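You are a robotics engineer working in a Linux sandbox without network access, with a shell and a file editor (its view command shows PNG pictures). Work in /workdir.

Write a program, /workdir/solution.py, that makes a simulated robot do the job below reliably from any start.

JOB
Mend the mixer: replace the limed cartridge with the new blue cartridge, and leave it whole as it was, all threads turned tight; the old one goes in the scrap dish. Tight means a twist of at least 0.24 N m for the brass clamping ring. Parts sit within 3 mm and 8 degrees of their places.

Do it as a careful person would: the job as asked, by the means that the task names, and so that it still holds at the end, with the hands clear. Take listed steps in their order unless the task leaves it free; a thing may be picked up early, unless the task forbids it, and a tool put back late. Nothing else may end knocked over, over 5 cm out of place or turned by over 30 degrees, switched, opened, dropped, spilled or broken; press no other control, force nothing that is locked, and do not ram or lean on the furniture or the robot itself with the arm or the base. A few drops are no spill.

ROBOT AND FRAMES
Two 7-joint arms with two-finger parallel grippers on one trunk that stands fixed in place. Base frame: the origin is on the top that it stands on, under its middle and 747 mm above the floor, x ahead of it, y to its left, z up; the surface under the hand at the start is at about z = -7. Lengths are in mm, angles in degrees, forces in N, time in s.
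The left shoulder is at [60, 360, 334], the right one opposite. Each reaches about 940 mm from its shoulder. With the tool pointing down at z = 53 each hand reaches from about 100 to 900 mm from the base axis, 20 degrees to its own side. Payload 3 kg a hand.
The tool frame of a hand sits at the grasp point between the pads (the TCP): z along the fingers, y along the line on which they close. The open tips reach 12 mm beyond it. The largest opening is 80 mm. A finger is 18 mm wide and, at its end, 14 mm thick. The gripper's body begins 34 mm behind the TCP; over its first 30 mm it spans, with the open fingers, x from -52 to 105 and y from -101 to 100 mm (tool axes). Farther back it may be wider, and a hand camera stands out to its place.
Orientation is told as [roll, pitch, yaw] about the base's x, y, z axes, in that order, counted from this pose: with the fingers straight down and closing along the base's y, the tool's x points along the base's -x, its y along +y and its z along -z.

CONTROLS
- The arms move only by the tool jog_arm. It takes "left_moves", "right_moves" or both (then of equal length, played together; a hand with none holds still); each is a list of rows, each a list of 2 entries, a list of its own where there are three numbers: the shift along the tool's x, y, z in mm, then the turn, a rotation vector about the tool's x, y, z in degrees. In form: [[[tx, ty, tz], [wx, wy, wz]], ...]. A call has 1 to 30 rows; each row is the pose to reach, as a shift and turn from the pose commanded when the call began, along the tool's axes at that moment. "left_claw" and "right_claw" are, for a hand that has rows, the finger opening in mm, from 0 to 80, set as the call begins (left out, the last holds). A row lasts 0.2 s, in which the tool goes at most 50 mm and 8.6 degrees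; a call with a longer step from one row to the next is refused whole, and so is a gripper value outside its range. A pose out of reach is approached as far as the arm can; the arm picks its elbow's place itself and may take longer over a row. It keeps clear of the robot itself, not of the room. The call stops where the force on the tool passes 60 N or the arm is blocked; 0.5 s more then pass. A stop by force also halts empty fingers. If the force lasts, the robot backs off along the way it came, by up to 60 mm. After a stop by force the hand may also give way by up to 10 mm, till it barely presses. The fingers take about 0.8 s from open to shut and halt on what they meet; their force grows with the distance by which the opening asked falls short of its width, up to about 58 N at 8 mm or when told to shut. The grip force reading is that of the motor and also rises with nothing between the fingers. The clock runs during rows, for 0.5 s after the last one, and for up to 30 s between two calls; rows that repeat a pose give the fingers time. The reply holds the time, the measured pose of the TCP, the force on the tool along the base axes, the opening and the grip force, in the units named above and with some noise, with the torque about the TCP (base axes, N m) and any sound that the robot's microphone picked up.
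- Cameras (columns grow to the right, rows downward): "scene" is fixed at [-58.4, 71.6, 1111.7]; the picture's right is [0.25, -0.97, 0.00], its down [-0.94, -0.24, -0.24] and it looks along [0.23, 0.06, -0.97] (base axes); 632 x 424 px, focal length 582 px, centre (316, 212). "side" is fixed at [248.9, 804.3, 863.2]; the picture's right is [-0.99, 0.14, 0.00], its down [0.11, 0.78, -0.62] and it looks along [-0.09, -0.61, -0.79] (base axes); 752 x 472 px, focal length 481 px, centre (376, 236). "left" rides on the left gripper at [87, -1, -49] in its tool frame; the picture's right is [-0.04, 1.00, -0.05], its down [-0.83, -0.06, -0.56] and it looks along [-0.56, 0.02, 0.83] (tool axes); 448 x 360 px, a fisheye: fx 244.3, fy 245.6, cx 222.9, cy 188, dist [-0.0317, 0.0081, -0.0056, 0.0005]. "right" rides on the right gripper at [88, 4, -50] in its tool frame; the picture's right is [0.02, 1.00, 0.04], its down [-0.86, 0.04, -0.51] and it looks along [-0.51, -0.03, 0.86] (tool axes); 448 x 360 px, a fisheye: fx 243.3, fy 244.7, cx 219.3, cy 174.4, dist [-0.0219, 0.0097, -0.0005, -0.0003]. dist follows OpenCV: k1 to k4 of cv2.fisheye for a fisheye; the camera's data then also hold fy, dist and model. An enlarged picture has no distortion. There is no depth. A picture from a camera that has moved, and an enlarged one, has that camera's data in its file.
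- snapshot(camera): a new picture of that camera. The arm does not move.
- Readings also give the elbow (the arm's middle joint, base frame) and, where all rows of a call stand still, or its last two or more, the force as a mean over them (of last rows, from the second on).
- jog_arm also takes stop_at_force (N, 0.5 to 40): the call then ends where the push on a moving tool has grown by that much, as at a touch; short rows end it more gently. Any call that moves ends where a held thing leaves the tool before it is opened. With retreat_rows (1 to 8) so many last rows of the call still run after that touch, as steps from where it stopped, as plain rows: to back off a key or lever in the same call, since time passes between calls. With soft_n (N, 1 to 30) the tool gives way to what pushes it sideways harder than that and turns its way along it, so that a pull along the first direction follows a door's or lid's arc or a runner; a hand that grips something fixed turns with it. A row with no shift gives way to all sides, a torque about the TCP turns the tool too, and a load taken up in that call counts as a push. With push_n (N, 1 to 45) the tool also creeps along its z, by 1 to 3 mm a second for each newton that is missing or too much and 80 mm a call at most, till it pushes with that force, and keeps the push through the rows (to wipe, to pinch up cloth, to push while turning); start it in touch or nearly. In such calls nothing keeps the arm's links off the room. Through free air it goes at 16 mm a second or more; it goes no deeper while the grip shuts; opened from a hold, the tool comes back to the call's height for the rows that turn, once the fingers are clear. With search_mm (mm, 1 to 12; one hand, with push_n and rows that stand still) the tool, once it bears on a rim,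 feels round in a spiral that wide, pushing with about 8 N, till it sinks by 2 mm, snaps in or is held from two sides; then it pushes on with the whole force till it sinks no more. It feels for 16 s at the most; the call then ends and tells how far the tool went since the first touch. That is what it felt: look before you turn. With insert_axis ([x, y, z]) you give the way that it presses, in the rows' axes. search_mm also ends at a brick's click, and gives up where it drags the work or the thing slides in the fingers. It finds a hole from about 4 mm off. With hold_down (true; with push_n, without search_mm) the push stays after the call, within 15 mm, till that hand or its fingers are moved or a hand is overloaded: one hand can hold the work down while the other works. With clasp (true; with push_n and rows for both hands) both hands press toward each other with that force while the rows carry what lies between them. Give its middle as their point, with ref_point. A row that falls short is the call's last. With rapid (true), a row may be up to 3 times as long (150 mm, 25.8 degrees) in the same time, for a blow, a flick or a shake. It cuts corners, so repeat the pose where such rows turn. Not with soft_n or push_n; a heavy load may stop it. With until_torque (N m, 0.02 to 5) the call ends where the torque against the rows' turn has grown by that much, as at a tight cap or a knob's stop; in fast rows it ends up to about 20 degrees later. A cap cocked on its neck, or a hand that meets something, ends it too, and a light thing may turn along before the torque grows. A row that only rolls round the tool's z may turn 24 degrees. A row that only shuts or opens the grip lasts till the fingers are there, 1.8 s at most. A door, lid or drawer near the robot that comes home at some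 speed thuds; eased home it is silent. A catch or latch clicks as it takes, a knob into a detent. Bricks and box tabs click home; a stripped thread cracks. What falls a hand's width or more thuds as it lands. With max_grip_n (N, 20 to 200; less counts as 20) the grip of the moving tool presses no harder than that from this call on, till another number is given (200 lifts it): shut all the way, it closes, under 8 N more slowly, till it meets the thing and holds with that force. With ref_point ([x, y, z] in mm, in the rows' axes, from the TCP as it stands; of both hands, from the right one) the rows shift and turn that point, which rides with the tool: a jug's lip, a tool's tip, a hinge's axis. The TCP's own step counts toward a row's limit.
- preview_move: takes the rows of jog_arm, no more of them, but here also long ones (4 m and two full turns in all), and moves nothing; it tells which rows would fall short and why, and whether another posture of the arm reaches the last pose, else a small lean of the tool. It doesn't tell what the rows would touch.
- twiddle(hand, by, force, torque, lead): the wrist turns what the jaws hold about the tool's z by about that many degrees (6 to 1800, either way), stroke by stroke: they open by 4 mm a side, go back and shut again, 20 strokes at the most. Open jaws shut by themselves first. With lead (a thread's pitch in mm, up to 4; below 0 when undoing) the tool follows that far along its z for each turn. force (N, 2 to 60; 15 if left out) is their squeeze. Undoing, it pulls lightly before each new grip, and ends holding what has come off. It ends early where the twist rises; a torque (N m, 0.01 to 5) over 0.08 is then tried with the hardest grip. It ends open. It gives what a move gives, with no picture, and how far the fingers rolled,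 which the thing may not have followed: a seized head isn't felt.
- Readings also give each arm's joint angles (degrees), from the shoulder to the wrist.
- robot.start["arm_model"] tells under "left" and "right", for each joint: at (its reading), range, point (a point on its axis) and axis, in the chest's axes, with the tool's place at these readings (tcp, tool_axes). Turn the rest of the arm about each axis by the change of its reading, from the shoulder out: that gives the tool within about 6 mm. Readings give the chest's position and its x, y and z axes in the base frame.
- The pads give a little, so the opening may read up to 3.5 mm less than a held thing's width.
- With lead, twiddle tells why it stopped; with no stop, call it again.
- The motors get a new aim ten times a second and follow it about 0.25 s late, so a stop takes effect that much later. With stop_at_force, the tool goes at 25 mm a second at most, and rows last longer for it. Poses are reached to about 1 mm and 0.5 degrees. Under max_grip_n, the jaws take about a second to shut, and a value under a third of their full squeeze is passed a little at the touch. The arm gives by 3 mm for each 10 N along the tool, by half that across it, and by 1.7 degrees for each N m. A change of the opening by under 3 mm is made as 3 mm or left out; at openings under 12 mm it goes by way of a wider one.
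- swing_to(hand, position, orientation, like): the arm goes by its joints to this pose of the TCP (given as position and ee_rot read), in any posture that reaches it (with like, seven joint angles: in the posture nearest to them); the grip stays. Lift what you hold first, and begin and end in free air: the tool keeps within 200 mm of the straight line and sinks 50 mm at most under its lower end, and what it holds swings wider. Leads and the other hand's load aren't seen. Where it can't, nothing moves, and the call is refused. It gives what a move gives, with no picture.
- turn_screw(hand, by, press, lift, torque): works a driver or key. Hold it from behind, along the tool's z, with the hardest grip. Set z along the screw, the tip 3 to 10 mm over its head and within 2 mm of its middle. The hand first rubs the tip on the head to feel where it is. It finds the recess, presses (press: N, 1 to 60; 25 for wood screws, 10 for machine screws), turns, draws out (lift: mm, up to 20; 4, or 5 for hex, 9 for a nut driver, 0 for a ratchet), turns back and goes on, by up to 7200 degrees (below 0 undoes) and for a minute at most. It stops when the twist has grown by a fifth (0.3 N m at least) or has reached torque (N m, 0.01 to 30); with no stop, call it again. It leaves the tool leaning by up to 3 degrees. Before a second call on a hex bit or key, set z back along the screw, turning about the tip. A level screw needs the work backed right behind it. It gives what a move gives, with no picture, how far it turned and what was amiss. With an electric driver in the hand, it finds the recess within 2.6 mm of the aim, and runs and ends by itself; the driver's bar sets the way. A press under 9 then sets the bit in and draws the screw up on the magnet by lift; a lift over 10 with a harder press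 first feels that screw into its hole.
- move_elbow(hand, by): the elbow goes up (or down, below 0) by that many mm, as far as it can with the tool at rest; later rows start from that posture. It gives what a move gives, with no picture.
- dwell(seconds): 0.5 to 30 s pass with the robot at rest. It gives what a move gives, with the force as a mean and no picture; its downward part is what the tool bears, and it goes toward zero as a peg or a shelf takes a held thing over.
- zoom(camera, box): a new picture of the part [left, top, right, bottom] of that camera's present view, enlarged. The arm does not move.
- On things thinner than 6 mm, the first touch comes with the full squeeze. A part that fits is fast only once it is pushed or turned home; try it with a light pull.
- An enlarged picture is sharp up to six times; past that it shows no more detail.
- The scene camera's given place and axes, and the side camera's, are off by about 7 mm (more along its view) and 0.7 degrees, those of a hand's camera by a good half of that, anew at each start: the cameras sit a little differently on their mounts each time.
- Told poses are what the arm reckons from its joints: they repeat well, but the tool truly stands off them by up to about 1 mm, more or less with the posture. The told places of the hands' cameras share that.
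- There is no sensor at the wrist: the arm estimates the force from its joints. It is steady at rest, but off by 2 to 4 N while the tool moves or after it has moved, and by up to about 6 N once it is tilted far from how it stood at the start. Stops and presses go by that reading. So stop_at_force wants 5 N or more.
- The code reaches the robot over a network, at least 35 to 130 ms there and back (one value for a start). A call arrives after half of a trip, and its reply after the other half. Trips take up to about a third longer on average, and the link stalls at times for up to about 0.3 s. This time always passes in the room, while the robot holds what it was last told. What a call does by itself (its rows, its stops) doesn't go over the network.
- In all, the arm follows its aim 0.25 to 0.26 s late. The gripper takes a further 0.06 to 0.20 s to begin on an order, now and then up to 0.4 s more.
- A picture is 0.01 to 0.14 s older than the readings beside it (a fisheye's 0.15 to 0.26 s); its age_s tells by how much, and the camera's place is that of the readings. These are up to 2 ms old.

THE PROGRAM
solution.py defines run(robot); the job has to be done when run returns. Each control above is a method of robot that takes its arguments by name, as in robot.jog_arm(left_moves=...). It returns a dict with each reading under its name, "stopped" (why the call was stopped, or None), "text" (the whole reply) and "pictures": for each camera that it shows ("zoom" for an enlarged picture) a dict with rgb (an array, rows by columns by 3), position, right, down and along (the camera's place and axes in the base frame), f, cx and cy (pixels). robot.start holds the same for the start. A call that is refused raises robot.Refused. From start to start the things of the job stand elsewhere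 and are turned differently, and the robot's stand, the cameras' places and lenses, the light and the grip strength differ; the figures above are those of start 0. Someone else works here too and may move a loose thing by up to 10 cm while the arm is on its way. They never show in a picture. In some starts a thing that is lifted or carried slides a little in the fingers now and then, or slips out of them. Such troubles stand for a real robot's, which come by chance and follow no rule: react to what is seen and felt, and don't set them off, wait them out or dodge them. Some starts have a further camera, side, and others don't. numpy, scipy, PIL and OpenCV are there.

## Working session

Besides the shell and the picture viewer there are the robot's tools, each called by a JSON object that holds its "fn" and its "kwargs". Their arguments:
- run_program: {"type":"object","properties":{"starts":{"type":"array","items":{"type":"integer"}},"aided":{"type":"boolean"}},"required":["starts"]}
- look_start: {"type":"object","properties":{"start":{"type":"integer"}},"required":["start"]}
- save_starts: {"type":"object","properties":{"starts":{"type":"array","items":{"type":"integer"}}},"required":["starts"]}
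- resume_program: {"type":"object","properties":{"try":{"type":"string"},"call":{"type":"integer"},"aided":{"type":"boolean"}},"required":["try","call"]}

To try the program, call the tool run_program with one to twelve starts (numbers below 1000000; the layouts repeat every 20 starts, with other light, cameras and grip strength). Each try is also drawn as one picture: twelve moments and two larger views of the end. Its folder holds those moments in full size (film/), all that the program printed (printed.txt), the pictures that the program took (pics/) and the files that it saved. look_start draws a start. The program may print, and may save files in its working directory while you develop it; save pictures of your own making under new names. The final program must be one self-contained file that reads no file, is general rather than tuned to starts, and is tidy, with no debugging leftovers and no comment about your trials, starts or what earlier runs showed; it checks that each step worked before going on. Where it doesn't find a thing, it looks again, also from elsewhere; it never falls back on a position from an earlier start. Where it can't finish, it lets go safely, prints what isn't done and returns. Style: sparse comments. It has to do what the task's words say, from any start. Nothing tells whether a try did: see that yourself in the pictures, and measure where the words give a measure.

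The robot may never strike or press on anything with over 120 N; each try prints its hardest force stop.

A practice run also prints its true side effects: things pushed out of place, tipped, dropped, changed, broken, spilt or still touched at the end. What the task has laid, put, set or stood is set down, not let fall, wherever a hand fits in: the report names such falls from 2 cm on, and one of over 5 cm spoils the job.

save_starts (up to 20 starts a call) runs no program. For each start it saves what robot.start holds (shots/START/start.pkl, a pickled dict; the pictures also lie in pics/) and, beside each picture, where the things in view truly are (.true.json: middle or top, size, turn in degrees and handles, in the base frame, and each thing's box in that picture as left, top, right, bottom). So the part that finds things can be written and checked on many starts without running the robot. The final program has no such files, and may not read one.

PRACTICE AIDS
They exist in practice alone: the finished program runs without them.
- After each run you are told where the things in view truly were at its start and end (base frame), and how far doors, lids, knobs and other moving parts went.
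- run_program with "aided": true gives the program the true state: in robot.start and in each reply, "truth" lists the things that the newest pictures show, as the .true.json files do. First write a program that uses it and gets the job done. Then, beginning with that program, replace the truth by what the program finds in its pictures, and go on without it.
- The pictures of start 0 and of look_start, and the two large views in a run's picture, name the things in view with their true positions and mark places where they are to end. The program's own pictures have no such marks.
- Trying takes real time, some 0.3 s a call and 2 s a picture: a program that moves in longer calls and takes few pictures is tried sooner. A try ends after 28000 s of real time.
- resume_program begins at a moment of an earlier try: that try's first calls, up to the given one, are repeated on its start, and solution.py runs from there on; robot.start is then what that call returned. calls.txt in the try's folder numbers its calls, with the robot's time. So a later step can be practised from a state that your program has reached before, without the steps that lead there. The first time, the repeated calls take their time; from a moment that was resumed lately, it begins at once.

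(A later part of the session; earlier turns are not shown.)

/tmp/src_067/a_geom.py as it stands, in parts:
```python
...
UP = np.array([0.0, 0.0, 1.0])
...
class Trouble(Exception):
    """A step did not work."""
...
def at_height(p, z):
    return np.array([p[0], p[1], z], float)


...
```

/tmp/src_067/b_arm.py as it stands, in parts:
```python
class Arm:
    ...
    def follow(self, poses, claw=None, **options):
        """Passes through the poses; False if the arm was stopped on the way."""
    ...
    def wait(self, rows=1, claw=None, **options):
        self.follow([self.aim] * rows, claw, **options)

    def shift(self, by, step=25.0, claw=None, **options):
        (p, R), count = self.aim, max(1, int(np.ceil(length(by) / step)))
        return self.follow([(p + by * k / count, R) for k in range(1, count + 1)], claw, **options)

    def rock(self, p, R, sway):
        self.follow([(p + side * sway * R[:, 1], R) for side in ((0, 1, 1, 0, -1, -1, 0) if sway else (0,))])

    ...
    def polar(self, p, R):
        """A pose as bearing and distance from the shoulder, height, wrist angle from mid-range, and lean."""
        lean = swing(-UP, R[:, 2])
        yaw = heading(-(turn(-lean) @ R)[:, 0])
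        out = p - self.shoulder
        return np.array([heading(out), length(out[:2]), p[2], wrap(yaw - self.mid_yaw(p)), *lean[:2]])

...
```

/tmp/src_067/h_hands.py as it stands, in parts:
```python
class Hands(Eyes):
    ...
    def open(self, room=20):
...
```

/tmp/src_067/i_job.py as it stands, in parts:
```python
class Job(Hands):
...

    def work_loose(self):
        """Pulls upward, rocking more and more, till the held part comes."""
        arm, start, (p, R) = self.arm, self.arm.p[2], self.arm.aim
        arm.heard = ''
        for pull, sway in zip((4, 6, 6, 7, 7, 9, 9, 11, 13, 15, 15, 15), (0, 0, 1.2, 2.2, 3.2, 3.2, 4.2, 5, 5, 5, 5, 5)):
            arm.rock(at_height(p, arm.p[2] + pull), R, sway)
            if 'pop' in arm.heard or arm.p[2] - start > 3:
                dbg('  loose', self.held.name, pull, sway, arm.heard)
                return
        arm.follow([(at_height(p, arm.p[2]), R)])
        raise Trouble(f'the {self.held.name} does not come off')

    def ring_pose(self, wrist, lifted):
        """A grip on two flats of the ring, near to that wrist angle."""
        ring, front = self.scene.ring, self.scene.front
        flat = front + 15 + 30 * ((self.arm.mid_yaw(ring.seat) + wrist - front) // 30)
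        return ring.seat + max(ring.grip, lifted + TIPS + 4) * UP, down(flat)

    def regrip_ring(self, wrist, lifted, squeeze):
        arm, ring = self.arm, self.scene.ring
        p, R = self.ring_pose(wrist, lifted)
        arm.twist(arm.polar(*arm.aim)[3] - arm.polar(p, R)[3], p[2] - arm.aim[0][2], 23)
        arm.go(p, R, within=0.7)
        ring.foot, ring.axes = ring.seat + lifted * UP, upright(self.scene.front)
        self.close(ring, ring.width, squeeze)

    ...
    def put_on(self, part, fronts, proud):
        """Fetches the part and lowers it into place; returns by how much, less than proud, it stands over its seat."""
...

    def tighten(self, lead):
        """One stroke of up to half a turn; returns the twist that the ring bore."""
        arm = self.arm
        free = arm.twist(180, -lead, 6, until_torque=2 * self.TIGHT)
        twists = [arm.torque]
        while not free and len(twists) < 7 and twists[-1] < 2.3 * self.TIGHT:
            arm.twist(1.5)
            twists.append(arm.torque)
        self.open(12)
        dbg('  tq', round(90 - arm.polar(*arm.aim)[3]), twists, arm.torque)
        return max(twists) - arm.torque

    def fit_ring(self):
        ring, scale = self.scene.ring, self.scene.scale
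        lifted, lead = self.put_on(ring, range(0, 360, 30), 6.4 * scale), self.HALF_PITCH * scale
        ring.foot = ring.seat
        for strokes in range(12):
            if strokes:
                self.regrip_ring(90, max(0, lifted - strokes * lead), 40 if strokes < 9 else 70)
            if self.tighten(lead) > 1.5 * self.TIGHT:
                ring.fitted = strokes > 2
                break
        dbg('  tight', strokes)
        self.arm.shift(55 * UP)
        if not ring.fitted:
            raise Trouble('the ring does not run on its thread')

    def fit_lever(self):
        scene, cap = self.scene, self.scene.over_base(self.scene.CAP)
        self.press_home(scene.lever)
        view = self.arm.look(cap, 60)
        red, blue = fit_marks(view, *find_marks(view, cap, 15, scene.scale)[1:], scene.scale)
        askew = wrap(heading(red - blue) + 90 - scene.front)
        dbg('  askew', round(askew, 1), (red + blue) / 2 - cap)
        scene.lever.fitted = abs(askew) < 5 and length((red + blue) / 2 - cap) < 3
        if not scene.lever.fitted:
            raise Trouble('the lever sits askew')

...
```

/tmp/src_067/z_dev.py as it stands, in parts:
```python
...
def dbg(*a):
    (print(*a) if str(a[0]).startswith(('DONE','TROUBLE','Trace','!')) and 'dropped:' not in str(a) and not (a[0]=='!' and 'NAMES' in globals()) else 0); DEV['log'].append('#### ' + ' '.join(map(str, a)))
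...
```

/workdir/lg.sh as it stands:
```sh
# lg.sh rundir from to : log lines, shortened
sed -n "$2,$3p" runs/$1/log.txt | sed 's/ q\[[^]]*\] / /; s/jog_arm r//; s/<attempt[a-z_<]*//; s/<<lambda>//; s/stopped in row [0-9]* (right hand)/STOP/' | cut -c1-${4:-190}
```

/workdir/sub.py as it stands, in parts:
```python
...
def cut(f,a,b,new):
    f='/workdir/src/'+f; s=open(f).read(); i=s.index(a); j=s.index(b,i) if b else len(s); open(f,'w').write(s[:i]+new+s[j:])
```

```bash
cd /workdir && sh lg.sh 067_start133 187 222 200;  sh lg.sh 067_start133 270 298 200; sh lg.sh 067_start133 468 505 170
```

```text
#### plan limed cartridge 0 slants [0, 0] tilt 0 [242.  -6.  64.] [ 0.  0. 62.]
148 travel<take<pick_up<lift_for  t211.8 {'right_claw': 23.2} p[293.9, 169.6, 198.8] [0.0, -0.1, 2.3] F[0.8, -0.6, 1.1] Tz0.17 w23.7/0.0  
149 take<pick_up<lift_for<scrap_old  t214.8 {'stop_at_force': 12} p[293.7, 169.0, 148.0] [0.1, -0.1, 2.3] F[0.1, -0.9, 0.4] Tz0.21 w23.7/0.0  
150 take<pick_up<lift_for<scrap_old  t215.7  p[294.1, 169.1, 143.6] [0.1, -0.1, 2.3] F[1.8, -0.5, 1.4] Tz0.19 w23.7/0.1  
151 take<pick_up<lift_for<scrap_old  t216.5  p[293.9, 169.2, 144.9] [0.1, -0.1, 2.3] F[0.2, -1.6, -0.2] Tz0.15 w23.7/0.0  
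152 close<take<pick_up<lift_for  t217.6 {'max_grip_n': 70, 'right_claw': 0.0} p[294.4, 169.2, 145.0] [0.1, 0.4, 2.2] F[1.7, -1.3, 0.5] Tz0.1 w9.4/56.8  
153 work_loose<pick_up<lift_for<scrap_old  t218.4  p[294.4, 169.2, 145.0] [0.1, 0.4, 2.2] F[5.2, 2.9, -8.7] Tz0.12 w9.4/57.2  
154 work_loose<pick_up<lift_for<scrap_old  t219.1  p[294.3, 169.1, 145.0] [0.1, 0.3, 2.2] F[5.6, 4.5, -13.2] Tz0.12 w9.4/56.9  
155 work_loose<pick_up<lift_for<scrap_old  t221.1  p[294.1, 168.9, 145.1] [0.0, 0.3, 2.2] F[5.7, 3.9, -13.2] Tz0.11 w9.4/56.9  
        T limed cartridge [292.0, 169.0, 121.0] y-102.0 t0 z[82.0, 160.0]
156 work_loose<pick_up<lift_for<scrap_old  t223.0  p[294.1, 168.4, 145.2] [0.0, 0.3, 2.2] F[3.6, 2.6, -14.7] Tz0.08 w9.4/57.3  
        T limed cartridge [291.0, 169.0, 121.0] y-102.0 t1 z[82.0, 160.0]
157 work_loose<pick_up<lift_for<scrap_old  t225.0  p[293.9, 168.4, 145.3] [0.0, 0.3, 2.2] F[3.1, 3.0, -14.2] Tz0.01 w9.4/57.3  
        T limed cartridge [291.0, 169.0, 121.0] y-102.0 t1 z[82.0, 161.0]
158 work_loose<pick_up<lift_for<scrap_old  t226.9  p[293.8, 168.2, 145.6] [0.0, 0.4, 2.2] F[4.5, 6.5, -19.0] Tz0.02 w9.4/57.3  
        T limed cartridge [291.0, 169.0, 122.0] y-102.0 t1 z[82.0, 161.0]
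159 work_loose<pick_up<lift_for<scrap_old  t228.9  p[293.7, 168.0, 145.9] [0.2, 0.4, 2.2] F[5.0, 6.8, -18.9] Tz-0.01 w9.4/57.5  
        T limed cartridge [291.0, 169.0, 122.0] y-102.0 t2 z[83.0, 161.0]
160 work_loose<pick_up<lift_for<scrap_old  t230.8  p[293.6, 167.8, 146.4] [0.2, 0.4, 2.1] F[5.9, 6.8, -23.0] Tz-0.13 w9.4/57.4  
        T limed cartridge [291.0, 169.0, 122.0] y-102.0 t2 z[83.0, 162.0]
161 work_loose<pick_up<lift_for<scrap_old  t232.8  p[293.6, 167.9, 147.0] [0.1, 0.5, 2.2] F[6.1, 8.1, -25.4] Tz0.03 w9.4/57.1  
        T limed cartridge [291.0, 169.0, 123.0] y-102.0 t2 z[84.0, 162.0]
162 work_loose<pick_up<lift_for<scrap_old  t234.7  p[293.3, 167.7, 148.0] [0.0, 0.6, 2.1] F[6.4, 5.9, -29.3] Tz-0.04 w9.4/56.2  
        T limed cartridge [291.0, 169.0, 124.0] y-102.0 t2 z[84.0, 163.0]
163 work_loose<pick_up<lift_for<scrap_old  t236.7  p[293.6, 167.6, 148.5] [0.0, 0.6, 2.2] F[5.7, 8.1, -28.2] Tz-0.12 w9.4/57.4  
        T limed cartridge [291.0, 169.0, 124.0] y-102.0 t2 z[85.0, 164.0]
####   loose limed cartridge 15 5 
164 lift_clear<pick_up<lift_for<scrap_old  t237.8  p[293.2, 168.6, 149.0] [-0.1, 0.7, 2.1] F[2.1, 2.1, 0.3] Tz-0.04 w9.4/57.0 STOP: the force on the tool passed its limit at 68 N (the readings are fro
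        T limed cartridge [291.0, 170.0, 125.0] y-102.0 t2 z[85.0, 164.0]
#### ! step: the limed cartridge does not come up
165 park<recover jog_arm l t238.5  p[400.0, 450.2, 589.8] [0.0, 0.0, 0.1] F[1.5, 0.7, -1.3] Tz0.0 w80.0/0.0  
166 lift_clear<recover  t239.9  p[293.2, 168.5, 149.4] [-0.2, 0.8, 1.9] F[1.8, 1.9, 0.1] Tz0.0 w9.4/57.2 STOP: the force on the tool passed its limit at 69 N (the readings are from 
        T limed cartridge [291.0, 170.0, 125.0] y-103.0 t2 z[85.0, 164.0]
167 open<recover  t241.1 {'right_claw': 29.4} p[293.2, 167.3, 149.5] [-0.2, 0.8, 1.9] F[0.8, -0.6, -0.3] Tz0.01 w29.4/0.1  
168 recover  t242.6  p[292.6, 168.2, 240.0] [-0.3, 0.8, 2.0] F[0.8, 0.0, 0.0] Tz0.08 w29.4/0.1  
169 overviews<likely_places<locate<scrap_old  t245.9 {'right_claw': 80.0} p[239.7, -119.2, 431.6] [0.0, 21.8, 19.9] F[-0.9, -0.3, 1.1] Tz0.17 w80.0/0.1  
#### plan limed cartridge 1 slants [2, 0] tilt 0 [244.   1.  64.] [ 0.  0. 62.]
213 travel<take<pick_up<lift_for  t400.9 {'right_claw': 23.2} p[293.2, 167.9, 201.8] [0.6, -1.5, 2.2] F[1.0, -0.1, 0.3] Tz0.22 w23.1/0.1  
214 travel<take<pick_up<lift_for  t401.7 {'right_claw': 23.2} p[293.2, 167.9, 202.2] [0.6, -1.5, 2.3] F[1.0, -0.2, 0.5] Tz0.22 w23.1/0.0  
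215 take<pick_up<lift_for<scrap_old  t404.6 {'stop_at_force': 12} p[292.9, 168.2, 151.2] [0.6, -1.5, 2.3] F[-0.1, -0.6, 1.3] Tz0.25 w23.1/0.1  
216 take<pick_up<lift_for<scrap_old  t405.6  p[292.7, 168.3, 147.2] [0.6, -1.5, 2.3] F[0.6, -0.4, 0.3] Tz0.33 w23.1/0.1  
217 take<pick_up<lift_for<scrap_old  t406.3  p[292.8, 168.4, 147.3] [0.6, -1.5, 2.3] F[0.7, -0.4, 0.3] Tz0.32 w23.1/0.0  
218 close<take<pick_up<lift_for  t408.6 {'max_grip_n': 70, 'right_claw': 0.0} p[292.8, 168.3, 147.4] [1.0, -1.6, 2.2] F[0.9, -0.4, 1.3] Tz0.35 w9.4/57.1  
        T limed cartridge [291.0, 169.0, 125.0] y-103.0 t2 z[85.0, 164.0]
219 work_loose<pick_up<lift_for<scrap_old  t409.3  p[292.8, 168.3, 147.4] [0.9, -1.6, 2.2] F[0.8, -2.6, -6.7] Tz0.34 w9.4/57.1  
220 work_loose<pick_up<lift_for<scrap_old  t410.1  p[292.8, 168.3, 147.5] [0.9, -1.5, 2.2] F[1.1, -2.6, -13.4] Tz0.34 w9.4/57.4  
221 work_loose<pick_up<lift_for<scrap_old  t412.1  p[292.8, 168.4, 147.6] [0.9, -1.5, 2.2] F[2.1, 0.6, -16.6] Tz0.32 w9.4/56.8  
        T limed cartridge [291.0, 169.0, 125.0] y-102.0 t2 z[85.0, 164.0]
222 work_loose<pick_up<lift_for<scrap_old  t414.0  p[292.6, 168.1, 147.8] [1.1, -1.6, 2.2] F[0.7, 0.1, -18.3] Tz0.26 w9.4/56.6  
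        T limed cartridge [291.0, 169.0, 125.0] y-102.0 t2 z[86.0, 165.0]
223 work_loose<pick_up<lift_for<scrap_old  t416.0  p[292.6, 168.2, 148.3] [1.1, -1.6, 2.2] F[0.5, 0.7, -19.5] Tz0.38 w9.4/57.2  
        T limed cartridge [291.0, 169.0, 126.0] y-102.0 t2 z[86.0, 165.0]
224 work_loose<pick_up<lift_for<scrap_old  t417.9  p[292.9, 168.1, 148.6] [0.8, -1.5, 2.2] F[1.7, -1.0, -24.3] Tz0.3 w9.4/57.0  
        T limed cartridge [291.0, 169.0, 126.0] y-102.0 t2 z[87.0, 166.0]
225 work_loose<pick_up<lift_for<scrap_old  t419.9  p[292.9, 168.4, 149.7] [0.8, -1.5, 2.3] F[-0.1, -1.5, -22.4] Tz0.29 w9.4/57.2  
        T limed cartridge [291.0, 169.0, 127.0] y-102.0 t2 z[87.0, 166.0]
226 work_loose<pick_up<lift_for<scrap_old  t421.8  p[293.0, 168.0, 151.1] [0.8, -1.5, 2.2] F[1.4, 0.2, -29.1] Tz-0.02 w9.4/56.9  
        T limed cartridge [291.0, 169.0, 128.0] y-102.0 t2 z[89.0, 168.0]
####   loose limed cartridge 11 5 
227 lift_clear<pick_up<lift_for<scrap_old  t424.3  p[293.0, 168.2, 204.7] [0.9, -1.6, 2.2] F[0.4, -0.3, 0.2] Tz0.12 w9.4/57.1  
        T limed cartridge [291.0, 169.0, 182.0] y-102.0 t2 z[142.0, 221.0]
228 check_hold<lift_clear<pick_up<lift_for zoom
####   hold 13 [0.  0.1 0.7] [-0.1 -0.3 -0. ] 0.67 0.3
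229 easiest<scrap_old preview_move right every row is in reach
230 travel<carry<scrap_old  t427.6  p[244.7, 0.6, 189.0] [0.1, 0.0, 14.7] F[0.0, -0.9, 0.3] Tz0.17 w9.4/56.9  
341 regrip_ring<fit_ring  t632.7  p[293.9, 169.8, 128.4] [-0.2, -0.1, -147.3] F[-0.2, 0.3, -0.2] Tz-0.1 w55.1/0.0  
342 regrip_ring<fit_ring  t633.4  p[294.1, 169.7, 128.2] [-0.2, -0.2, -147.8] F[-0.4, -0.1, 0.3] Tz-0.06 w55.1/0.0  
343 close<regrip_ring<fit_ring  t635.5 {'max_grip_n': 40, 'right_claw': 0.0} p[294.1, 169.6, 128.1] [-0.2, -0.2, -147.8] F[-0.5, 0.0, 0.4] Tz-0.03 w43.3/33.6  
344 tighten<fit_ring  t644.9 {'until_torque': 0.5} p[293.2, 168.9, 127.3] [-0.1, 0.1, 42.2] F[0.5, -0.9, 1.1] Tz0.03 w43.3/33.0 STOP: the torque grew by the amount asked;
        T brass clamping ring [293.0, 169.0, 118.0] y-3.0 t0 z[111.0, 124.0]
345 tighten<fit_ring  t645.6  p[293.2, 168.9, 127.3] [-0.1, 0.1, 41.6] F[1.1, 0.6, 1.5] Tz0.43 w43.3/33.8  
        T brass clamping ring [293.0, 169.0, 118.0] y-4.0 t0 z[111.0, 124.0]
346 tighten<fit_ring  t646.4  p[293.2, 168.9, 127.3] [-0.1, 0.1, 40.3] F[0.7, -0.5, -0.4] Tz0.46 w43.3/33.6  
        T brass clamping ring [293.0, 169.0, 118.0] y-5.0 t0 z[111.0, 124.0]
347 tighten<fit_ring  t647.1  p[293.2, 168.9, 127.3] [-0.1, 0.1, 38.6] F[-0.4, -0.3, 1.2] Tz0.39 w43.3/33.6  
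        T brass clamping ring [293.0, 169.0, 118.0] y-7.0 t0 z[111.0, 124.0]
348 tighten<fit_ring  t647.9  p[293.2, 169.0, 127.3] [-0.1, 0.1, 37.0] F[0.8, 0.4, 0.2] Tz0.42 w43.3/34.2  
        T brass clamping ring [293.0, 169.0, 118.0] y-8.0 t0 z[111.0, 124.0]
349 tighten<fit_ring  t648.6  p[293.2, 169.0, 127.3] [-0.1, 0.1, 35.8] F[0.3, 0.7, 0.8] Tz0.44 w43.3/33.7  
        T brass clamping ring [293.0, 169.0, 118.0] y-9.0 t0 z[111.0, 124.0]
350 tighten<fit_ring  t649.4  p[293.2, 169.0, 127.3] [-0.1, 0.1, 34.2] F[-0.4, -0.2, 0.2] Tz0.46 w43.3/33.4  
        T brass clamping ring [293.0, 169.0, 118.0] y-11.0 t0 z[111.0, 124.0]
351 open<tighten<fit_ring  t650.4 {'right_claw': 55.3} p[293.2, 169.0, 127.2] [-0.1, 0.1, 33.7] F[-0.5, -0.7, 0.5] Tz0.21 w55.2/0.0  
####   tq 168 [0.03, 0.43, 0.46, 0.39, 0.42, 0.44, 0.46] 0.21
352 regrip_ring<fit_ring  t652.5  p[293.6, 168.9, 128.1] [-0.1, 0.0, -146.7] F[0.7, -0.6, 1.1] Tz-0.01 w55.2/0.1  
353 regrip_ring<fit_ring  t653.5  p[293.2, 169.0, 128.0] [-0.1, 0.0, -147.2] F[0.7, -0.3, 1.4] Tz0.02 w55.2/0.2  
354 close<regrip_ring<fit_ring  t655.0 {'max_grip_n': 40, 'right_claw': 0.0} p[293.2, 169.1, 127.9] [-0.1, 0.0, -147.2] F[0.7, 0.0, 1.7] Tz0.01 w43.3/37.3  
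355 tighten<fit_ring  t656.0 {'until_torque': 0.5} p[293.1, 169.0, 128.0] [0.0, 0.0, -151.9] F[0.8, 0.2, 1.0] Tz-0.03 w43.2/31.2 STOP: the torque grew by the amount asked
        T brass clamping ring [293.0, 169.0, 118.0] y-8.0 t0 z[111.0, 124.0]
356 tighten<fit_ring  t656.8  p[293.1, 169.1, 128.0] [0.0, 0.0, -153.0] F[1.7, -0.3, 0.6] Tz0.19 w43.2/31.2  
        T brass clamping ring [293.0, 169.0, 118.0] y-9.0 t0 z[111.0, 124.0]
357 tighten<fit_ring  t657.5  p[293.1, 169.1, 128.0] [0.0, 0.0, -154.4] F[0.4, -0.7, -0.1] Tz0.15 w43.2/30.8  
        T brass clamping ring [293.0, 169.0, 118.0] y-11.0 t0 z[111.0, 124.0]
358 tighten<fit_ring  t658.3  p[293.1, 169.1, 128.0] [0.0, 0.0, -156.0] F[0.8, -1.5, 0.8] Tz0.07 w43.2/31.0  
        T brass clamping ring [293.0, 169.0, 118.0] y-12.0 t0 z[111.0, 124.0]
359 tighten<fit_ring  t659.0  p[293.1, 169.1, 127.9] [0.0, 0.0, -157.2] F[0.3, -0.4, 1.6] Tz0.21 w43.2/31.5  
        T brass clamping ring [293.0, 169.0, 118.0] y-13.0 t0 z[111.0, 124.0]
360 tighten<fit_ring  t659.8  p[293.0, 169.0, 127.7] [0.0, 0.0, -158.3] F[1.2, 0.0, 1.1] Tz0.5 w43.2/31.6  
361 tighten<fit_ring  t660.5  p[293.0, 169.0, 127.7] [0.0, 0.0, -159.7] F[0.6, 0.2, 1.4] Tz0.52 w43.2/30.9  
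362 open<tighten<fit_ring  t661.5 {'right_claw': 55.2} p[293.1, 169.0, 127.7] [0.0, 0.0, -160.7] F[-0.4, -0.4, 0.4] Tz0.05 w55.2/0.0  
####   tq 2 [-0.03, 0.19, 0.15, 0.07, 0.21, 0.5, 0.52] 0.05
####   tight 6
363 fit_ring  t662.7  p[293.0, 169.3, 183.1] [0.0, 0.1, -160.6] F[0.9, -0.6, -0.2] Tz0.04 w55.2/0.0  
```

```bash
cd /workdir && grep -h "loose limed" runs/0[4-6]*/log.txt | sort | uniq -c | sort -k6 -n
```

```text
     10 ####   loose limed cartridge 4 0 
     13 ####   loose limed cartridge 6 1.2 
     43 ####   loose limed cartridge 6 0 
      5 ####   loose limed cartridge 7 3.2 
     13 ####   loose limed cartridge 7 2.2 
      3 ####   loose limed cartridge 9 4.2 
      9 ####   loose limed cartridge 9 3.2 
      2 ####   loose limed cartridge 11 5 
      2 ####   loose limed cartridge 13 5 
      1 ####   loose limed cartridge 15 5 
```

```bash
cd /workdir && grep -l crack runs/*/log.txt | head; for f in runs/06[1-7]*/log.txt; do grep -B1 "#   tight" $f | grep tq | sed "s/####   tq/$(echo $f | cut -d/ -f2 | sed 's/_start/:/')/"; done; grep -h "#   tq" runs/0[4-6]*/log.txt | grep -E "\[[^]]*,[^]]*,[^]]*,[^]]*,[^]]*,[^]]*,[^]]*\]" | head -30
```

```text
061:86 190 [-0.2, 0.38, 0.51, 0.38, 0.38, 0.37, 0.34] -0.1
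061:87 132 [-0.03, -0.04, 0.02, 0.64] 0.05
061:88 113 [-0.2, 0.47, 0.78] -0.03
061:89 35 [-0.18, 0.17, 0.26, 0.42, 0.38, 0.36, 0.28] -0.07
061:90 16 [-0.21, -0.07, -0.04, -0.06, 0.38, 0.29, 0.38] -0.13
061:91 86 [0.02, -0.01, -0.05, 0.2, 1.03] -0.04
061:92 116 [0.18, 0.19, 0.13, 0.47, 0.79] 0.09
061:93 23 [0.07, 0.7] 0.0
061:94 46 [-0.01, 0.66] 0.14
061:95 83 [-0.09, 0.27, 0.62] 0.0
061:96 136 [-0.37, 0.3, 0.43, 0.69] -0.2
061:97 67 [0.0, 0.65] -0.01
063:100 31 [0.01, 0.3, 0.32, 0.45, 0.96] 0.21
063:101 22 [0.0, 0.54, 0.6] -0.01
063:102 177 [-0.05, 0.59] -0.06
063:103 36 [-0.14, 0.46, 0.4, 0.51, 0.67] -0.07
063:104 112 [-0.08, 0.52, 0.81] -0.01
063:105 16 [-0.09, -0.18, -0.12, 0.12, 0.97] -0.2
063:106 186 [-0.18, 0.52, 0.44, 0.38, 0.39, 0.33, 0.31] -0.13
063:107 112 [0.0, 0.55, 1.07] 0.0
063:108 118 [-0.33, -0.33, -0.23, -0.23, 0.21, 0.65] -0.08
063:109 36 [-0.36, -0.02, 0.02, 0.02, 0.45, 0.19, 0.26] -0.13
063:98 97 [0.12, 0.27, 0.21, 0.22, 0.78] 0.09
063:99 21 [-0.08, 0.41, 0.55, 0.79] 0.22
066:114 40 [0.03, 0.8] 0.06
066:115 85 [0.01, 0.39, 0.45, 0.8] 0.09
066:116 134 [0.04, 0.58] 0.15
066:117 38 [-0.03, 0.52, 0.84] 0.08
066:118 98 [0.08, 0.13, 0.12, 0.66] 0.09
066:119 35 [-0.14, 0.26, 0.58] -0.1
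066:120 31 [-0.16, 0.19, 0.19, 0.84] 0.15
066:121 83 [0.39, 1.09] 0.35
066:122 189 [0.14, 0.37, 0.37, 0.37, 0.51, 0.66] 0.07
066:123 37 [0.2, 0.27, 0.75] 0.29
066:124 16 [0.03, 0.32, 0.31, 0.35, 0.55, 0.5, 0.44] 0.12
066:125 15 [0.07, -0.08, -0.07, 0.03, 0.61] -0.14
067:114 40 [-0.22, 0.26, 0.26, 0.34, 0.36, 0.6] 0.14
067:122 181 [-0.08, 0.17, 0.56] -0.04
067:126 178 [-0.28, 0.19, 0.74] -0.13
067:127 133 [-0.06, 0.14, 0.44, 0.24, 0.35, 0.16, 0.23] 0.01
067:128 112 [0.08, 0.07, 0.26, 0.99] 0.0
067:129 27 [-0.05, 0.48, 0.65] -0.2
067:130 92 [0.05, 0.74] 0.18
067:131 77 [0.05, 0.26, 0.65] -0.11
067:132 126 [0.08, 0.39, 0.82] 0.17
067:133 2 [-0.03, 0.19, 0.15, 0.07, 0.21, 0.5, 0.52] 0.05
####   tq 24 [-0.04, -0.08, -0.09, -0.09, 0.27, 0.49, 0.47] -0.05
####   tq 166 [0.04, 0.41, 0.46, 0.38, 0.51, 0.48, 0.5] 0.19
####   tq 101 [-0.04, 0.13, 0.06, 0.23, 0.43, 0.45, 0.4] -0.04
####   tq 44 [0.14, 0.04, -0.02, -0.02, 0.25, 0.54, 0.63] 0.09
####   tq 52 [-0.3, 0.23, 0.44, 0.38, 0.27, 0.32, 0.39] 0.07
####   tq 187 [-0.21, -0.18, -0.15, -0.16, -0.21, -0.13, -0.13] -0.16
####   tq 119 [0.12, 0.02, 0.05, 0.46, 0.39, 0.48, 0.53] 0.12
####   tq 190 [-0.2, 0.38, 0.51, 0.38, 0.38, 0.37, 0.34] -0.1
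####   tq 35 [-0.18, 0.17, 0.26, 0.42, 0.38, 0.36, 0.28] -0.07
####   tq 85 [-0.18, 0.03, -0.01, 0.1, 0.17, 0.15, 0.14] -0.06
####   tq 16 [-0.21, -0.07, -0.04, -0.06, 0.38, 0.29, 0.38] -0.13
####   tq 95 [-0.25, 0.35, 0.35, 0.23, 0.2, 0.17, 0.17] 0.03
####   tq 186 [-0.18, 0.52, 0.44, 0.38, 0.39, 0.33, 0.31] -0.13
####   tq 36 [-0.36, -0.02, 0.02, 0.02, 0.45, 0.19, 0.26] -0.13
####   tq 16 [0.03, 0.32, 0.31, 0.35, 0.55, 0.5, 0.44] 0.12
####   tq 133 [-0.06, 0.14, 0.44, 0.24, 0.35, 0.16, 0.23] 0.01
####   tq 168 [0.03, 0.43, 0.46, 0.39, 0.42, 0.44, 0.46] 0.21
####   tq 2 [-0.03, 0.19, 0.15, 0.07, 0.21, 0.5, 0.52] 0.05
```

```bash
cd /workdir && grep -n -B22 "#   tight" runs/067_start127/log.txt | sed 's/ q\[[^]]*\] / /' | cut -c1-190; cat > solution.py <<'EOF'
def run(robot):
    def show(tag, r):
        t = [x for x in r.get('truth', []) if 'ring' in x['name']]
        print(tag, r['right_ee_rot'][2], r['right_wrist_torque'][2], r['right_grip_width'], r['right_grip_force'], t and t[0].get('yaw'), r.get('heard', ''))
    def jog(a, **k): return robot.jog_arm(right_moves=[[[0, 0, 0], [0, 0, a]]], **k)
    show('start', jog(0))
    show('back', jog(-2))
    show('grip', robot.jog_arm(right_moves=[[[0, 0, 0], [0, 0, 0]]] * 2, right_claw=0, max_grip_n=70))
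    for k in range(22): show(k, jog(-0.6))
    for k in range(30): show('f%d' % k, jog(0.7))
    show('open', jog(0, right_claw=55))
    show('grip', robot.jog_arm(right_moves=[[[0, 0, 0], [0, 0, 0]]] * 2, right_claw=0, max_grip_n=70))
    for k in range(16): show(k, jog(-0.6))
EOF
```

```text
421-####   tq 179 [-0.04] -0.04
422-310 regrip_ring<fit_ring<attempt<work jog_arm r t455.9  p[222.5, 203.4, 112.7] [0.1, 0.1, -150.3] F[-0.9, 1.5, 0.2] Tz-0.11 w52.1/0.2  
423-311 regrip_ring<fit_ring<attempt<work jog_arm r t456.6  p[222.5, 203.5, 112.8] [0.0, 0.0, -150.7] F[-1.3, 0.2, -0.2] Tz-0.09 w52.1/0.1  
424-312 regrip_ring<fit_ring<attempt<work jog_arm r t457.4  p[222.6, 203.6, 111.5] [0.0, 0.0, -150.7] F[-0.4, -0.3, 1.0] Tz-0.1 w52.1/0.1  
425-313 close<regrip_ring<fit_ring<attempt jog_arm r t459.1 {'max_grip_n': 40, 'right_claw': 0.0} p[222.5, 203.8, 111.5] [0.0, 0.0, -150.7] F[-0.3, -0.5, 1.0] Tz-0.13 w39.8/39.6  
426-314 tighten<fit_ring<attempt<work jog_arm r t465.6 {'until_torque': 0.5} p[222.8, 203.9, 111.1] [0.2, 0.2, 29.4] F[-2.5, 1.3, -0.7] Tz0.04 w39.8/39.8  
427-        T brass clamping ring [222.0, 204.0, 101.0] y-149.0 t0 z[95.0, 108.0]
428-315 open<tighten<fit_ring<attempt jog_arm r t466.6 {'right_claw': 51.8} p[222.8, 203.8, 111.0] [0.2, 0.2, 29.4] F[-1.3, 0.7, -1.1] Tz-0.01 w51.9/0.0  
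429-####   tq 179 [0.04] -0.01
430-316 regrip_ring<fit_ring<attempt<work jog_arm r t468.8  p[222.5, 203.8, 112.3] [0.2, -0.2, -150.3] F[1.0, 2.5, 0.1] Tz-0.24 w51.9/0.1  
431-317 regrip_ring<fit_ring<attempt<work jog_arm r t469.6  p[222.6, 203.9, 112.2] [0.2, -0.2, -150.6] F[0.4, 1.7, -0.6] Tz-0.2 w51.9/0.0  
432-318 close<regrip_ring<fit_ring<attempt jog_arm r t471.5 {'max_grip_n': 40, 'right_claw': 0.0} p[222.7, 203.8, 112.2] [0.2, -0.2, -150.6] F[0.9, -0.2, 1.4] Tz-0.24 w40.0/40.0  
433-319 tighten<fit_ring<attempt<work jog_arm r t478.8 {'until_torque': 0.5} p[222.7, 203.6, 111.7] [0.1, 0.1, 84.8] F[-0.2, 0.8, -0.8] Tz-0.06 w40.0/39.6 stopped in row 22 (right hand): the
434-        T brass clamping ring [222.0, 204.0, 101.0] y89.0 t0 z[95.0, 107.0]
435-320 tighten<fit_ring<attempt<work jog_arm r t479.5  p[222.7, 203.6, 111.7] [0.1, 0.1, 84.0] F[0.0, -0.4, 0.4] Tz0.14 w40.0/39.3  
436-321 tighten<fit_ring<attempt<work jog_arm r t480.3  p[222.7, 203.7, 111.7] [0.0, 0.1, 83.1] F[-1.1, 0.0, -0.9] Tz0.44 w39.8/38.8  
437-322 tighten<fit_ring<attempt<work jog_arm r t481.1  p[222.7, 203.8, 111.7] [0.0, 0.1, 81.4] F[-0.6, 1.7, -1.0] Tz0.24 w39.8/38.1  
438-323 tighten<fit_ring<attempt<work jog_arm r t481.8  p[222.7, 203.9, 111.7] [0.0, 0.0, 79.9] F[-0.8, 0.3, -0.8] Tz0.35 w39.6/38.3  
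439-324 tighten<fit_ring<attempt<work jog_arm r t482.6  p[222.7, 203.9, 111.7] [0.0, 0.0, 78.0] F[-1.9, 0.5, -1.1] Tz0.16 w39.4/37.7  
440-325 tighten<fit_ring<attempt<work jog_arm r t483.3  p[222.8, 203.9, 111.7] [0.0, 0.0, 76.4] F[-0.2, 0.1, 0.1] Tz0.23 w39.2/36.1  
441-326 open<tighten<fit_ring<attempt jog_arm r t484.3 {'right_claw': 51.2} p[222.8, 203.9, 111.6] [0.0, 0.0, 75.9] F[-0.7, 0.6, -0.7] Tz0.01 w51.3/0.1  
442-####   tq 133 [-0.06, 0.14, 0.44, 0.24, 0.35, 0.16, 0.23] 0.01
443:####   tight 6
```

{"fn": "resume_program", "kwargs": {"try": "067_start133", "call": 362, "aided": true}}

```text
start 133: the program ran to its end; ended at 719 s after 73 calls; force stops 2, the hardest at 69 N; side effects: mixer ring is still touched; picture: runs/068_start133/film.png
truly, at the start (base frame, mm): blue cartridge middle [358.0, 74.0, 37.0], turned 122.0 degrees; chrome shroud middle [293.0, 169.0, 121.0], turned -102.0 degrees; mixer lever middle [260.0, 177.0, 155.0], turned -102.0 degrees; limed cartridge middle [292.0, 170.0, 121.0], turned -102.0 degrees; scrap dish top [241.0, -4.0, 2.0], turned -136.0 degrees; basin mixer leaflet middle [615.0, 369.0, 138.0], turned -88.0 degrees; red scrap dish middle [241.0, -4.0, 9.0], turned -136.0 degrees
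truly, at the end (base frame, mm): blue cartridge middle [292.0, 170.0, 121.0], turned -102.0 degrees; brass clamping ring middle [293.0, 169.0, 118.0], turned -4.0 degrees; chrome shroud middle [310.0, -124.0, 10.0], turned -120.0 degrees; mixer lever middle [383.0, -47.0, 12.0], turned -102.0 degrees; limed cartridge middle [239.0, -4.0, 41.0], turned -88.0 degrees; scrap dish top [241.0, -4.0, 2.0], turned -136.0 degrees; red scrap dish middle [241.0, -4.0, 9.0], turned -136.0 degrees; basin mixer leaflet middle [615.0, 369.0, 138.0], turned -88.0 degrees
start -160.7 0.05 55.2 0.0 [] 
back -158.8 0.05 55.2 0.1 [] 
grip -158.8 0.03 42.9 57.0 [] 
0 -158.6 -0.18 42.9 56.8 [] 
1 -158.0 -0.21 42.9 57.0 [] 
2 -157.3 -0.2 42.9 56.6 [] 
3 -156.7 -0.23 42.9 56.8 [] 
4 -156.1 -0.23 42.9 56.4 [] 
5 -155.4 -0.25 42.9 56.7 [] 
6 -154.8 -0.25 42.9 56.8 [] 
7 -154.2 -0.25 42.9 57.1 [] 
8 -153.5 -0.15 42.9 57.2 [] 
9 -153.4 -0.18 42.9 57.1 [] 
10 -152.8 -0.2 42.9 56.7 [] 
11 -152.0 -0.18 42.9 56.8 [] 
12 -151.3 -0.15 42.9 57.2 [] 
13 -150.6 -0.23 42.9 57.1 [] 
14 -149.8 -0.21 42.9 57.6 [] 
15 -149.5 -0.21 42.9 56.8 [] 
16 -148.8 -0.19 42.9 56.6 [] 
17 -148.1 -0.22 42.9 57.1 [] 
18 -147.7 -0.2 42.9 56.6 [] 
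19 -146.9 -0.17 42.9 56.0 [] 
20 -146.6 -0.16 42.9 57.0 [] 
21 -145.4 0.0 42.9 57.3 [] 
f0 -145.9 0.18 42.9 57.3 [] 
f1 -146.7 0.23 42.9 56.9 [] 
f2 -147.3 0.29 42.9 56.9 [] 
f3 -148.1 0.33 42.9 56.6 [] 
f4 -148.9 0.35 42.9 56.9 [] 
f5 -149.6 0.39 42.9 56.7 [] 
f6 -149.9 0.41 42.9 56.9 [] 
f7 -150.7 0.39 42.9 56.3 [] 
f8 -151.4 0.38 42.9 56.3 [] 
f9 -152.1 0.49 42.9 57.2 [] 
f10 -152.7 0.58 42.9 57.1 [] 
f11 -153.5 0.65 42.9 57.5 [] 
f12 -154.2 0.5 42.9 56.9 [] 
f13 -154.9 0.56 42.9 56.3 [] 
f14 -155.5 0.53 42.9 56.7 [] 
f15 -156.3 0.5 42.9 56.5 [] 
f16 -156.9 0.43 42.9 56.8 [] 
f17 -157.7 0.45 42.9 56.6 [] 
f18 -158.3 0.38 42.9 57.6 [] 
f19 -158.8 0.38 42.9 57.0 [] 
f20 -158.9 0.92 42.9 56.4 [] 
f21 -159.3 1.05 42.9 57.1 [] 
f22 -159.9 1.13 42.9 57.1 [] 
f23 -160.6 1.12 42.9 57.0 [] 
f24 -161.2 1.08 42.9 57.2 [] 
f25 -162.1 1.11 42.9 56.6 [] 
f26 -162.7 1.12 42.9 57.1 [] 
f27 -163.5 1.03 42.9 56.9 [] 
f28 -164.3 1.0 42.9 57.0 [] 
f29 -164.8 1.01 42.9 57.6 [] 
open -166.5 0.1 54.9 0.1 [] 
grip -166.6 0.08 42.8 56.2 [] 
0 -166.4 -0.12 42.8 56.5 [] 
1 -165.8 -0.1 42.8 56.5 [] 
2 -165.1 -0.05 42.8 56.2 [] 
3 -164.5 -0.13 42.8 56.8 [] 
4 -163.8 -0.07 42.8 56.2 [] 
5 -163.2 -0.12 42.8 56.5 [] 
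6 -162.6 -0.13 42.8 56.2 [] 
7 -161.9 -0.08 42.8 56.3 [] 
8 -161.8 -0.07 42.8 56.4 [] 
9 -161.0 -0.06 42.8 56.7 [] 
10 -160.4 -0.13 42.8 56.6 [] 
11 -159.7 -0.17 42.8 56.6 [] 
12 -159.1 -0.22 42.8 56.1 [] 
13 -158.4 -0.17 42.8 56.7 [] 
14 -157.7 -0.2 42.8 56.8 [] 
15 -157.5 -0.2 42.8 56.5 []
```

```bash
cd /workdir && python3 - <<'EOF'
from sub import *
cut('i_job.py','    def work_loose(','    def ring_pose(','''    def work_loose(self):
        """Pulls upward, rocking more and more, till the held part comes."""
        arm, (p, R) = self.arm, self.arm.aim
        arm.heard = ''
        for pull, sway in [(4, 0), (6, 0), (6, 1.2), (7, 2.2), (7, 3.2), (9, 3.2), (9, 4.2), (11, 5), (13, 5)] + 12 * [(15, 5)]:
            start = arm.p[2]
            arm.rock(at_height(p, start + pull), R, sway)
            if 'pop' in arm.heard or arm.p[2] - start > max(3, 0.4 * pull):
                dbg('  loose', self.held.name, pull, sway, arm.heard)
                return
        arm.follow([(at_height(p, arm.p[2]), R)])
        raise Trouble(f'the {self.held.name} does not come off')

''')
cut('i_job.py','    def tighten(','    def fit_lever(','''    def tighten(self, lead):
        """One stroke of up to half a turn, ended slowly and with a firm grip; returns the twist that the ring bore."""
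        arm = self.arm
        free = arm.twist(180, -lead, 6, until_torque=2 * self.TIGHT)
        twists = [arm.torque]
        if not free:
            arm.wait(2, 0, max_grip_n=70)
            while len(twists) < 22 and twists[-1] - twists[0] < 3.6 * self.TIGHT:
                arm.twist(0.75)
                twists.append(arm.torque)
        self.open(12)
        dbg('  tq', round(90 - arm.polar(*arm.aim)[3]), twists, arm.torque)
        return max(twists) - arm.torque

    def fit_ring(self):
        ring, scale = self.scene.ring, self.scene.scale
        lifted, lead = self.put_on(ring, range(0, 360, 30), 6.4 * scale), self.HALF_PITCH * scale
        ring.foot, twist = ring.seat, 0.0
        for strokes in range(14):
            if strokes:
                self.regrip_ring(90, max(0, lifted - strokes * lead), 40 if strokes < 9 else 70)
            before, twist = twist, self.tighten(lead)
            if twist > 2.5 * self.TIGHT or min(before, twist) > 1.25 * self.TIGHT:
                ring.fitted = strokes > 2
                break
        dbg('  tight', strokes)
        self.arm.shift(55 * UP)
        if not ring.fitted:
            raise Trouble('the ring does not run on its thread')

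''')
EOF
sh b.sh; grep -h "#   tight" runs/0[4-6]*/log.txt | sort | uniq -c; grep -h "#   undone" runs/0[4-6]*/log.txt | sort | uniq -c;
```

```text
     34 ####   tight 5
     27 ####   tight 6
     10 ####   tight 7
      1 ####   undone 0
      9 ####   undone 4
     18 ####   undone 5
     62 ####   undone 6
     11 ####   undone 7
```

{"fn": "run_program", "kwargs": {"starts": [127,133,109,86,134,135,136,137], "aided": true}}

```text
start 127: the program ran to its end; ended at 642 s after 437 calls; force stops 0; side effects: none; picture: runs/069_start127/film.png
truly, at the start (base frame, mm): blue cartridge middle [142.0, 140.0, 26.0], turned -151.0 degrees; chrome shroud middle [222.0, 204.0, 104.0], turned -76.0 degrees; mixer lever middle [191.0, 196.0, 136.0], turned -76.0 degrees; scrap dish top [171.0, -70.0, -6.0], turned -42.0 degrees; basin mixer leaflet middle [440.0, 552.0, 123.0], turned -91.0 degrees
truly, at the end (base frame, mm): blue cartridge middle [221.0, 203.0, 104.0], turned -76.0 degrees; chrome shroud middle [222.0, 204.0, 104.0], turned -76.0 degrees; mixer lever middle [191.0, 196.0, 136.0], turned -76.0 degrees; limed cartridge middle [168.0, -70.0, 30.0], turned -89.0 degrees; scrap dish top [171.0, -70.0, -6.0], turned -42.0 degrees
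The mixer is mended, and the limed cartridge is in the scrap dish.
DONE
calls 437 time 641.7

start 133: the program ran to its end; ended at 638 s after 416 calls; force stops 0; side effects: none; picture: runs/069_start133/film.png
truly, at the start (base frame, mm): blue cartridge middle [358.0, 74.0, 37.0], turned 122.0 degrees; chrome shroud middle [293.0, 169.0, 121.0], turned -102.0 degrees; mixer lever middle [260.0, 177.0, 155.0], turned -102.0 degrees; limed cartridge middle [292.0, 170.0, 121.0], turned -102.0 degrees; scrap dish top [241.0, -4.0, 2.0], turned -136.0 degrees; basin mixer leaflet middle [615.0, 369.0, 138.0], turned -88.0 degrees; red scrap dish middle [241.0, -4.0, 9.0], turned -136.0 degrees
truly, at the end (base frame, mm): blue cartridge middle [292.0, 170.0, 121.0], turned -103.0 degrees; chrome shroud middle [293.0, 169.0, 121.0], turned -102.0 degrees; mixer lever middle [260.0, 177.0, 155.0], turned -103.0 degrees; limed cartridge middle [240.0, -3.0, 41.0], turned -86.0 degrees; scrap dish top [241.0, -4.0, 2.0], turned -136.0 degrees
! step: something is under the lever
The mixer is mended, and the limed cartridge is in the scrap dish.
DONE
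calls 416 time 637.8

start 109: the program ran to its end; ended at 710 s after 459 calls; force stops 0; side effects: none; picture: runs/069_start109/film.png
truly, at the start (base frame, mm): blue cartridge middle [333.0, 15.0, 34.0], turned 160.0 degrees; chrome shroud middle [279.0, -79.0, 112.0], turned -102.0 degrees; mixer lever middle [248.0, -73.0, 144.0], turned -102.0 degrees; scrap dish top [76.0, -157.0, 1.0], turned -166.0 degrees; basin mixer leaflet middle [626.0, 85.0, 140.0], turned -87.0 degrees
truly, at the end (base frame, mm): blue cartridge middle [278.0, -79.0, 113.0], turned -104.0 degrees; chrome shroud middle [279.0, -79.0, 112.0], turned -101.0 degrees; mixer lever middle [248.0, -73.0, 144.0], turned -101.0 degrees; limed cartridge middle [77.0, -159.0, 38.0], turned -29.0 degrees; scrap dish top [76.0, -157.0, 1.0], turned -166.0 degrees
The mixer is mended, and the limed cartridge is in the scrap dish.
DONE
calls 459 time 710.4

start 86: the program ran to its end; ended at 590 s after 379 calls; force stops 0; side effects: none; picture: runs/069_start86/film.png
truly, at the start (base frame, mm): blue cartridge middle [162.0, 38.0, 26.0], turned 75.0 degrees; chrome shroud middle [305.0, 139.0, 101.0], turned -95.0 degrees; mixer lever middle [274.0, 141.0, 131.0], turned -95.0 degrees; scrap dish top [238.0, -96.0, -4.0], turned -120.0 degrees; basin mixer leaflet middle [660.0, 383.0, 121.0], turned -98.0 degrees
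truly, at the end (base frame, mm): blue cartridge middle [303.0, 139.0, 101.0], turned -96.0 degrees; chrome shroud middle [305.0, 139.0, 101.0], turned -95.0 degrees; mixer lever middle [274.0, 141.0, 131.0], turned -94.0 degrees; limed cartridge middle [236.0, -97.0, 30.0], turned -89.0 degrees; scrap dish top [239.0, -96.0, -4.0], turned -120.0 degrees
The mixer is mended, and the limed cartridge is in the scrap dish.
DONE
calls 379 time 589.5

start 134: the program ran to its end; ended at 566 s after 371 calls; force stops 0; side effects: none; picture: runs/069_start134/film.png
truly, at the start (base frame, mm): blue cartridge middle [246.0, 14.0, 31.0], turned 141.0 degrees; chrome shroud middle [249.0, 158.0, 110.0], turned -78.0 degrees; mixer lever middle [218.0, 152.0, 141.0], turned -78.0 degrees; scrap dish top [141.0, -28.0, -1.0], turned -2.0 degrees; basin mixer leaflet middle [484.0, 434.0, 134.0], turned -82.0 degrees
truly, at the end (base frame, mm): blue cartridge middle [247.0, 158.0, 110.0], turned -76.0 degrees; chrome shroud middle [249.0, 158.0, 110.0], turned -78.0 degrees; mixer lever middle [218.0, 152.0, 141.0], turned -79.0 degrees; limed cartridge middle [142.0, -30.0, 35.0], turned 31.0 degrees; scrap dish top [141.0, -28.0, -1.0], turned -2.0 degrees
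The mixer is mended, and the limed cartridge is in the scrap dish.
DONE
calls 371 time 566.4

start 135: the program ran to its end; ended at 549 s after 367 calls; force stops 0; side effects: none; picture: runs/069_start135/film.png
truly, at the start (base frame, mm): blue cartridge middle [244.0, 222.0, 34.0], turned -56.0 degrees; chrome shroud middle [302.0, 143.0, 113.0], turned -85.0 degrees; mixer lever middle [270.0, 140.0, 146.0], turned -85.0 degrees; scrap dish top [128.0, -185.0, 1.0], turned -125.0 degrees; basin mixer leaflet middle [570.0, 455.0, 134.0], turned -80.0 degrees
truly, at the end (base frame, mm): blue cartridge middle [300.0, 143.0, 114.0], turned -85.0 degrees; chrome shroud middle [302.0, 143.0, 113.0], turned -85.0 degrees; mixer lever middle [270.0, 140.0, 146.0], turned -84.0 degrees; limed cartridge middle [124.0, -187.0, 38.0], turned -60.0 degrees; scrap dish top [128.0, -185.0, 1.0], turned -125.0 degrees
The mixer is mended, and the limed cartridge is in the scrap dish.
DONE
calls 367 time 548.9

start 136: the program ran to its end; ended at 703 s after 455 calls; force stops 0; side effects: none; picture: runs/069_start136/film.png
truly, at the start (base frame, mm): blue cartridge middle [216.0, -183.0, 35.0], turned -141.0 degrees; chrome shroud middle [294.0, 3.0, 118.0], turned -83.0 degrees; mixer lever middle [260.0, -1.0, 151.0], turned -83.0 degrees; limed cartridge middle [292.0, 3.0, 118.0], turned -83.0 degrees; scrap dish top [114.0, -98.0, 1.0], turned -179.0 degrees; basin mixer leaflet middle [550.0, 327.0, 122.0], turned -62.0 degrees
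truly, at the end (base frame, mm): blue cartridge middle [292.0, 3.0, 118.0], turned -84.0 degrees; chrome shroud middle [294.0, 3.0, 118.0], turned -83.0 degrees; mixer lever middle [260.0, -1.0, 151.0], turned -83.0 degrees; limed cartridge middle [109.0, -99.0, 39.0], turned -90.0 degrees; scrap dish top [114.0, -98.0, 1.0], turned -179.0 degrees
The mixer is mended, and the limed cartridge is in the scrap dish.
DONE
calls 455 time 703.0

start 137: the program ran to its end; ended at 564 s after 365 calls; force stops 0; side effects: none; picture: runs/069_start137/film.png
truly, at the start (base frame, mm): blue cartridge middle [391.0, -10.0, 35.0], turned -31.0 degrees; chrome shroud middle [250.0, 28.0, 110.0], turned -76.0 degrees; mixer lever middle [220.0, 21.0, 141.0], turned -76.0 degrees; scrap dish top [226.0, -147.0, 3.0], turned -54.0 degrees; basin mixer leaflet middle [508.0, 320.0, 140.0], turned -85.0 degrees
truly, at the end (base frame, mm): blue cartridge middle [248.0, 28.0, 110.0], turned -77.0 degrees; chrome shroud middle [250.0, 28.0, 110.0], turned -77.0 degrees; mixer lever middle [220.0, 21.0, 141.0], turned -77.0 degrees; limed cartridge middle [225.0, -149.0, 38.0], turned -89.0 degrees; scrap dish top [226.0, -147.0, 3.0], turned -54.0 degrees
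The mixer is mended, and the limed cartridge is in the scrap dish.
DONE
calls 365 time 563.8
```

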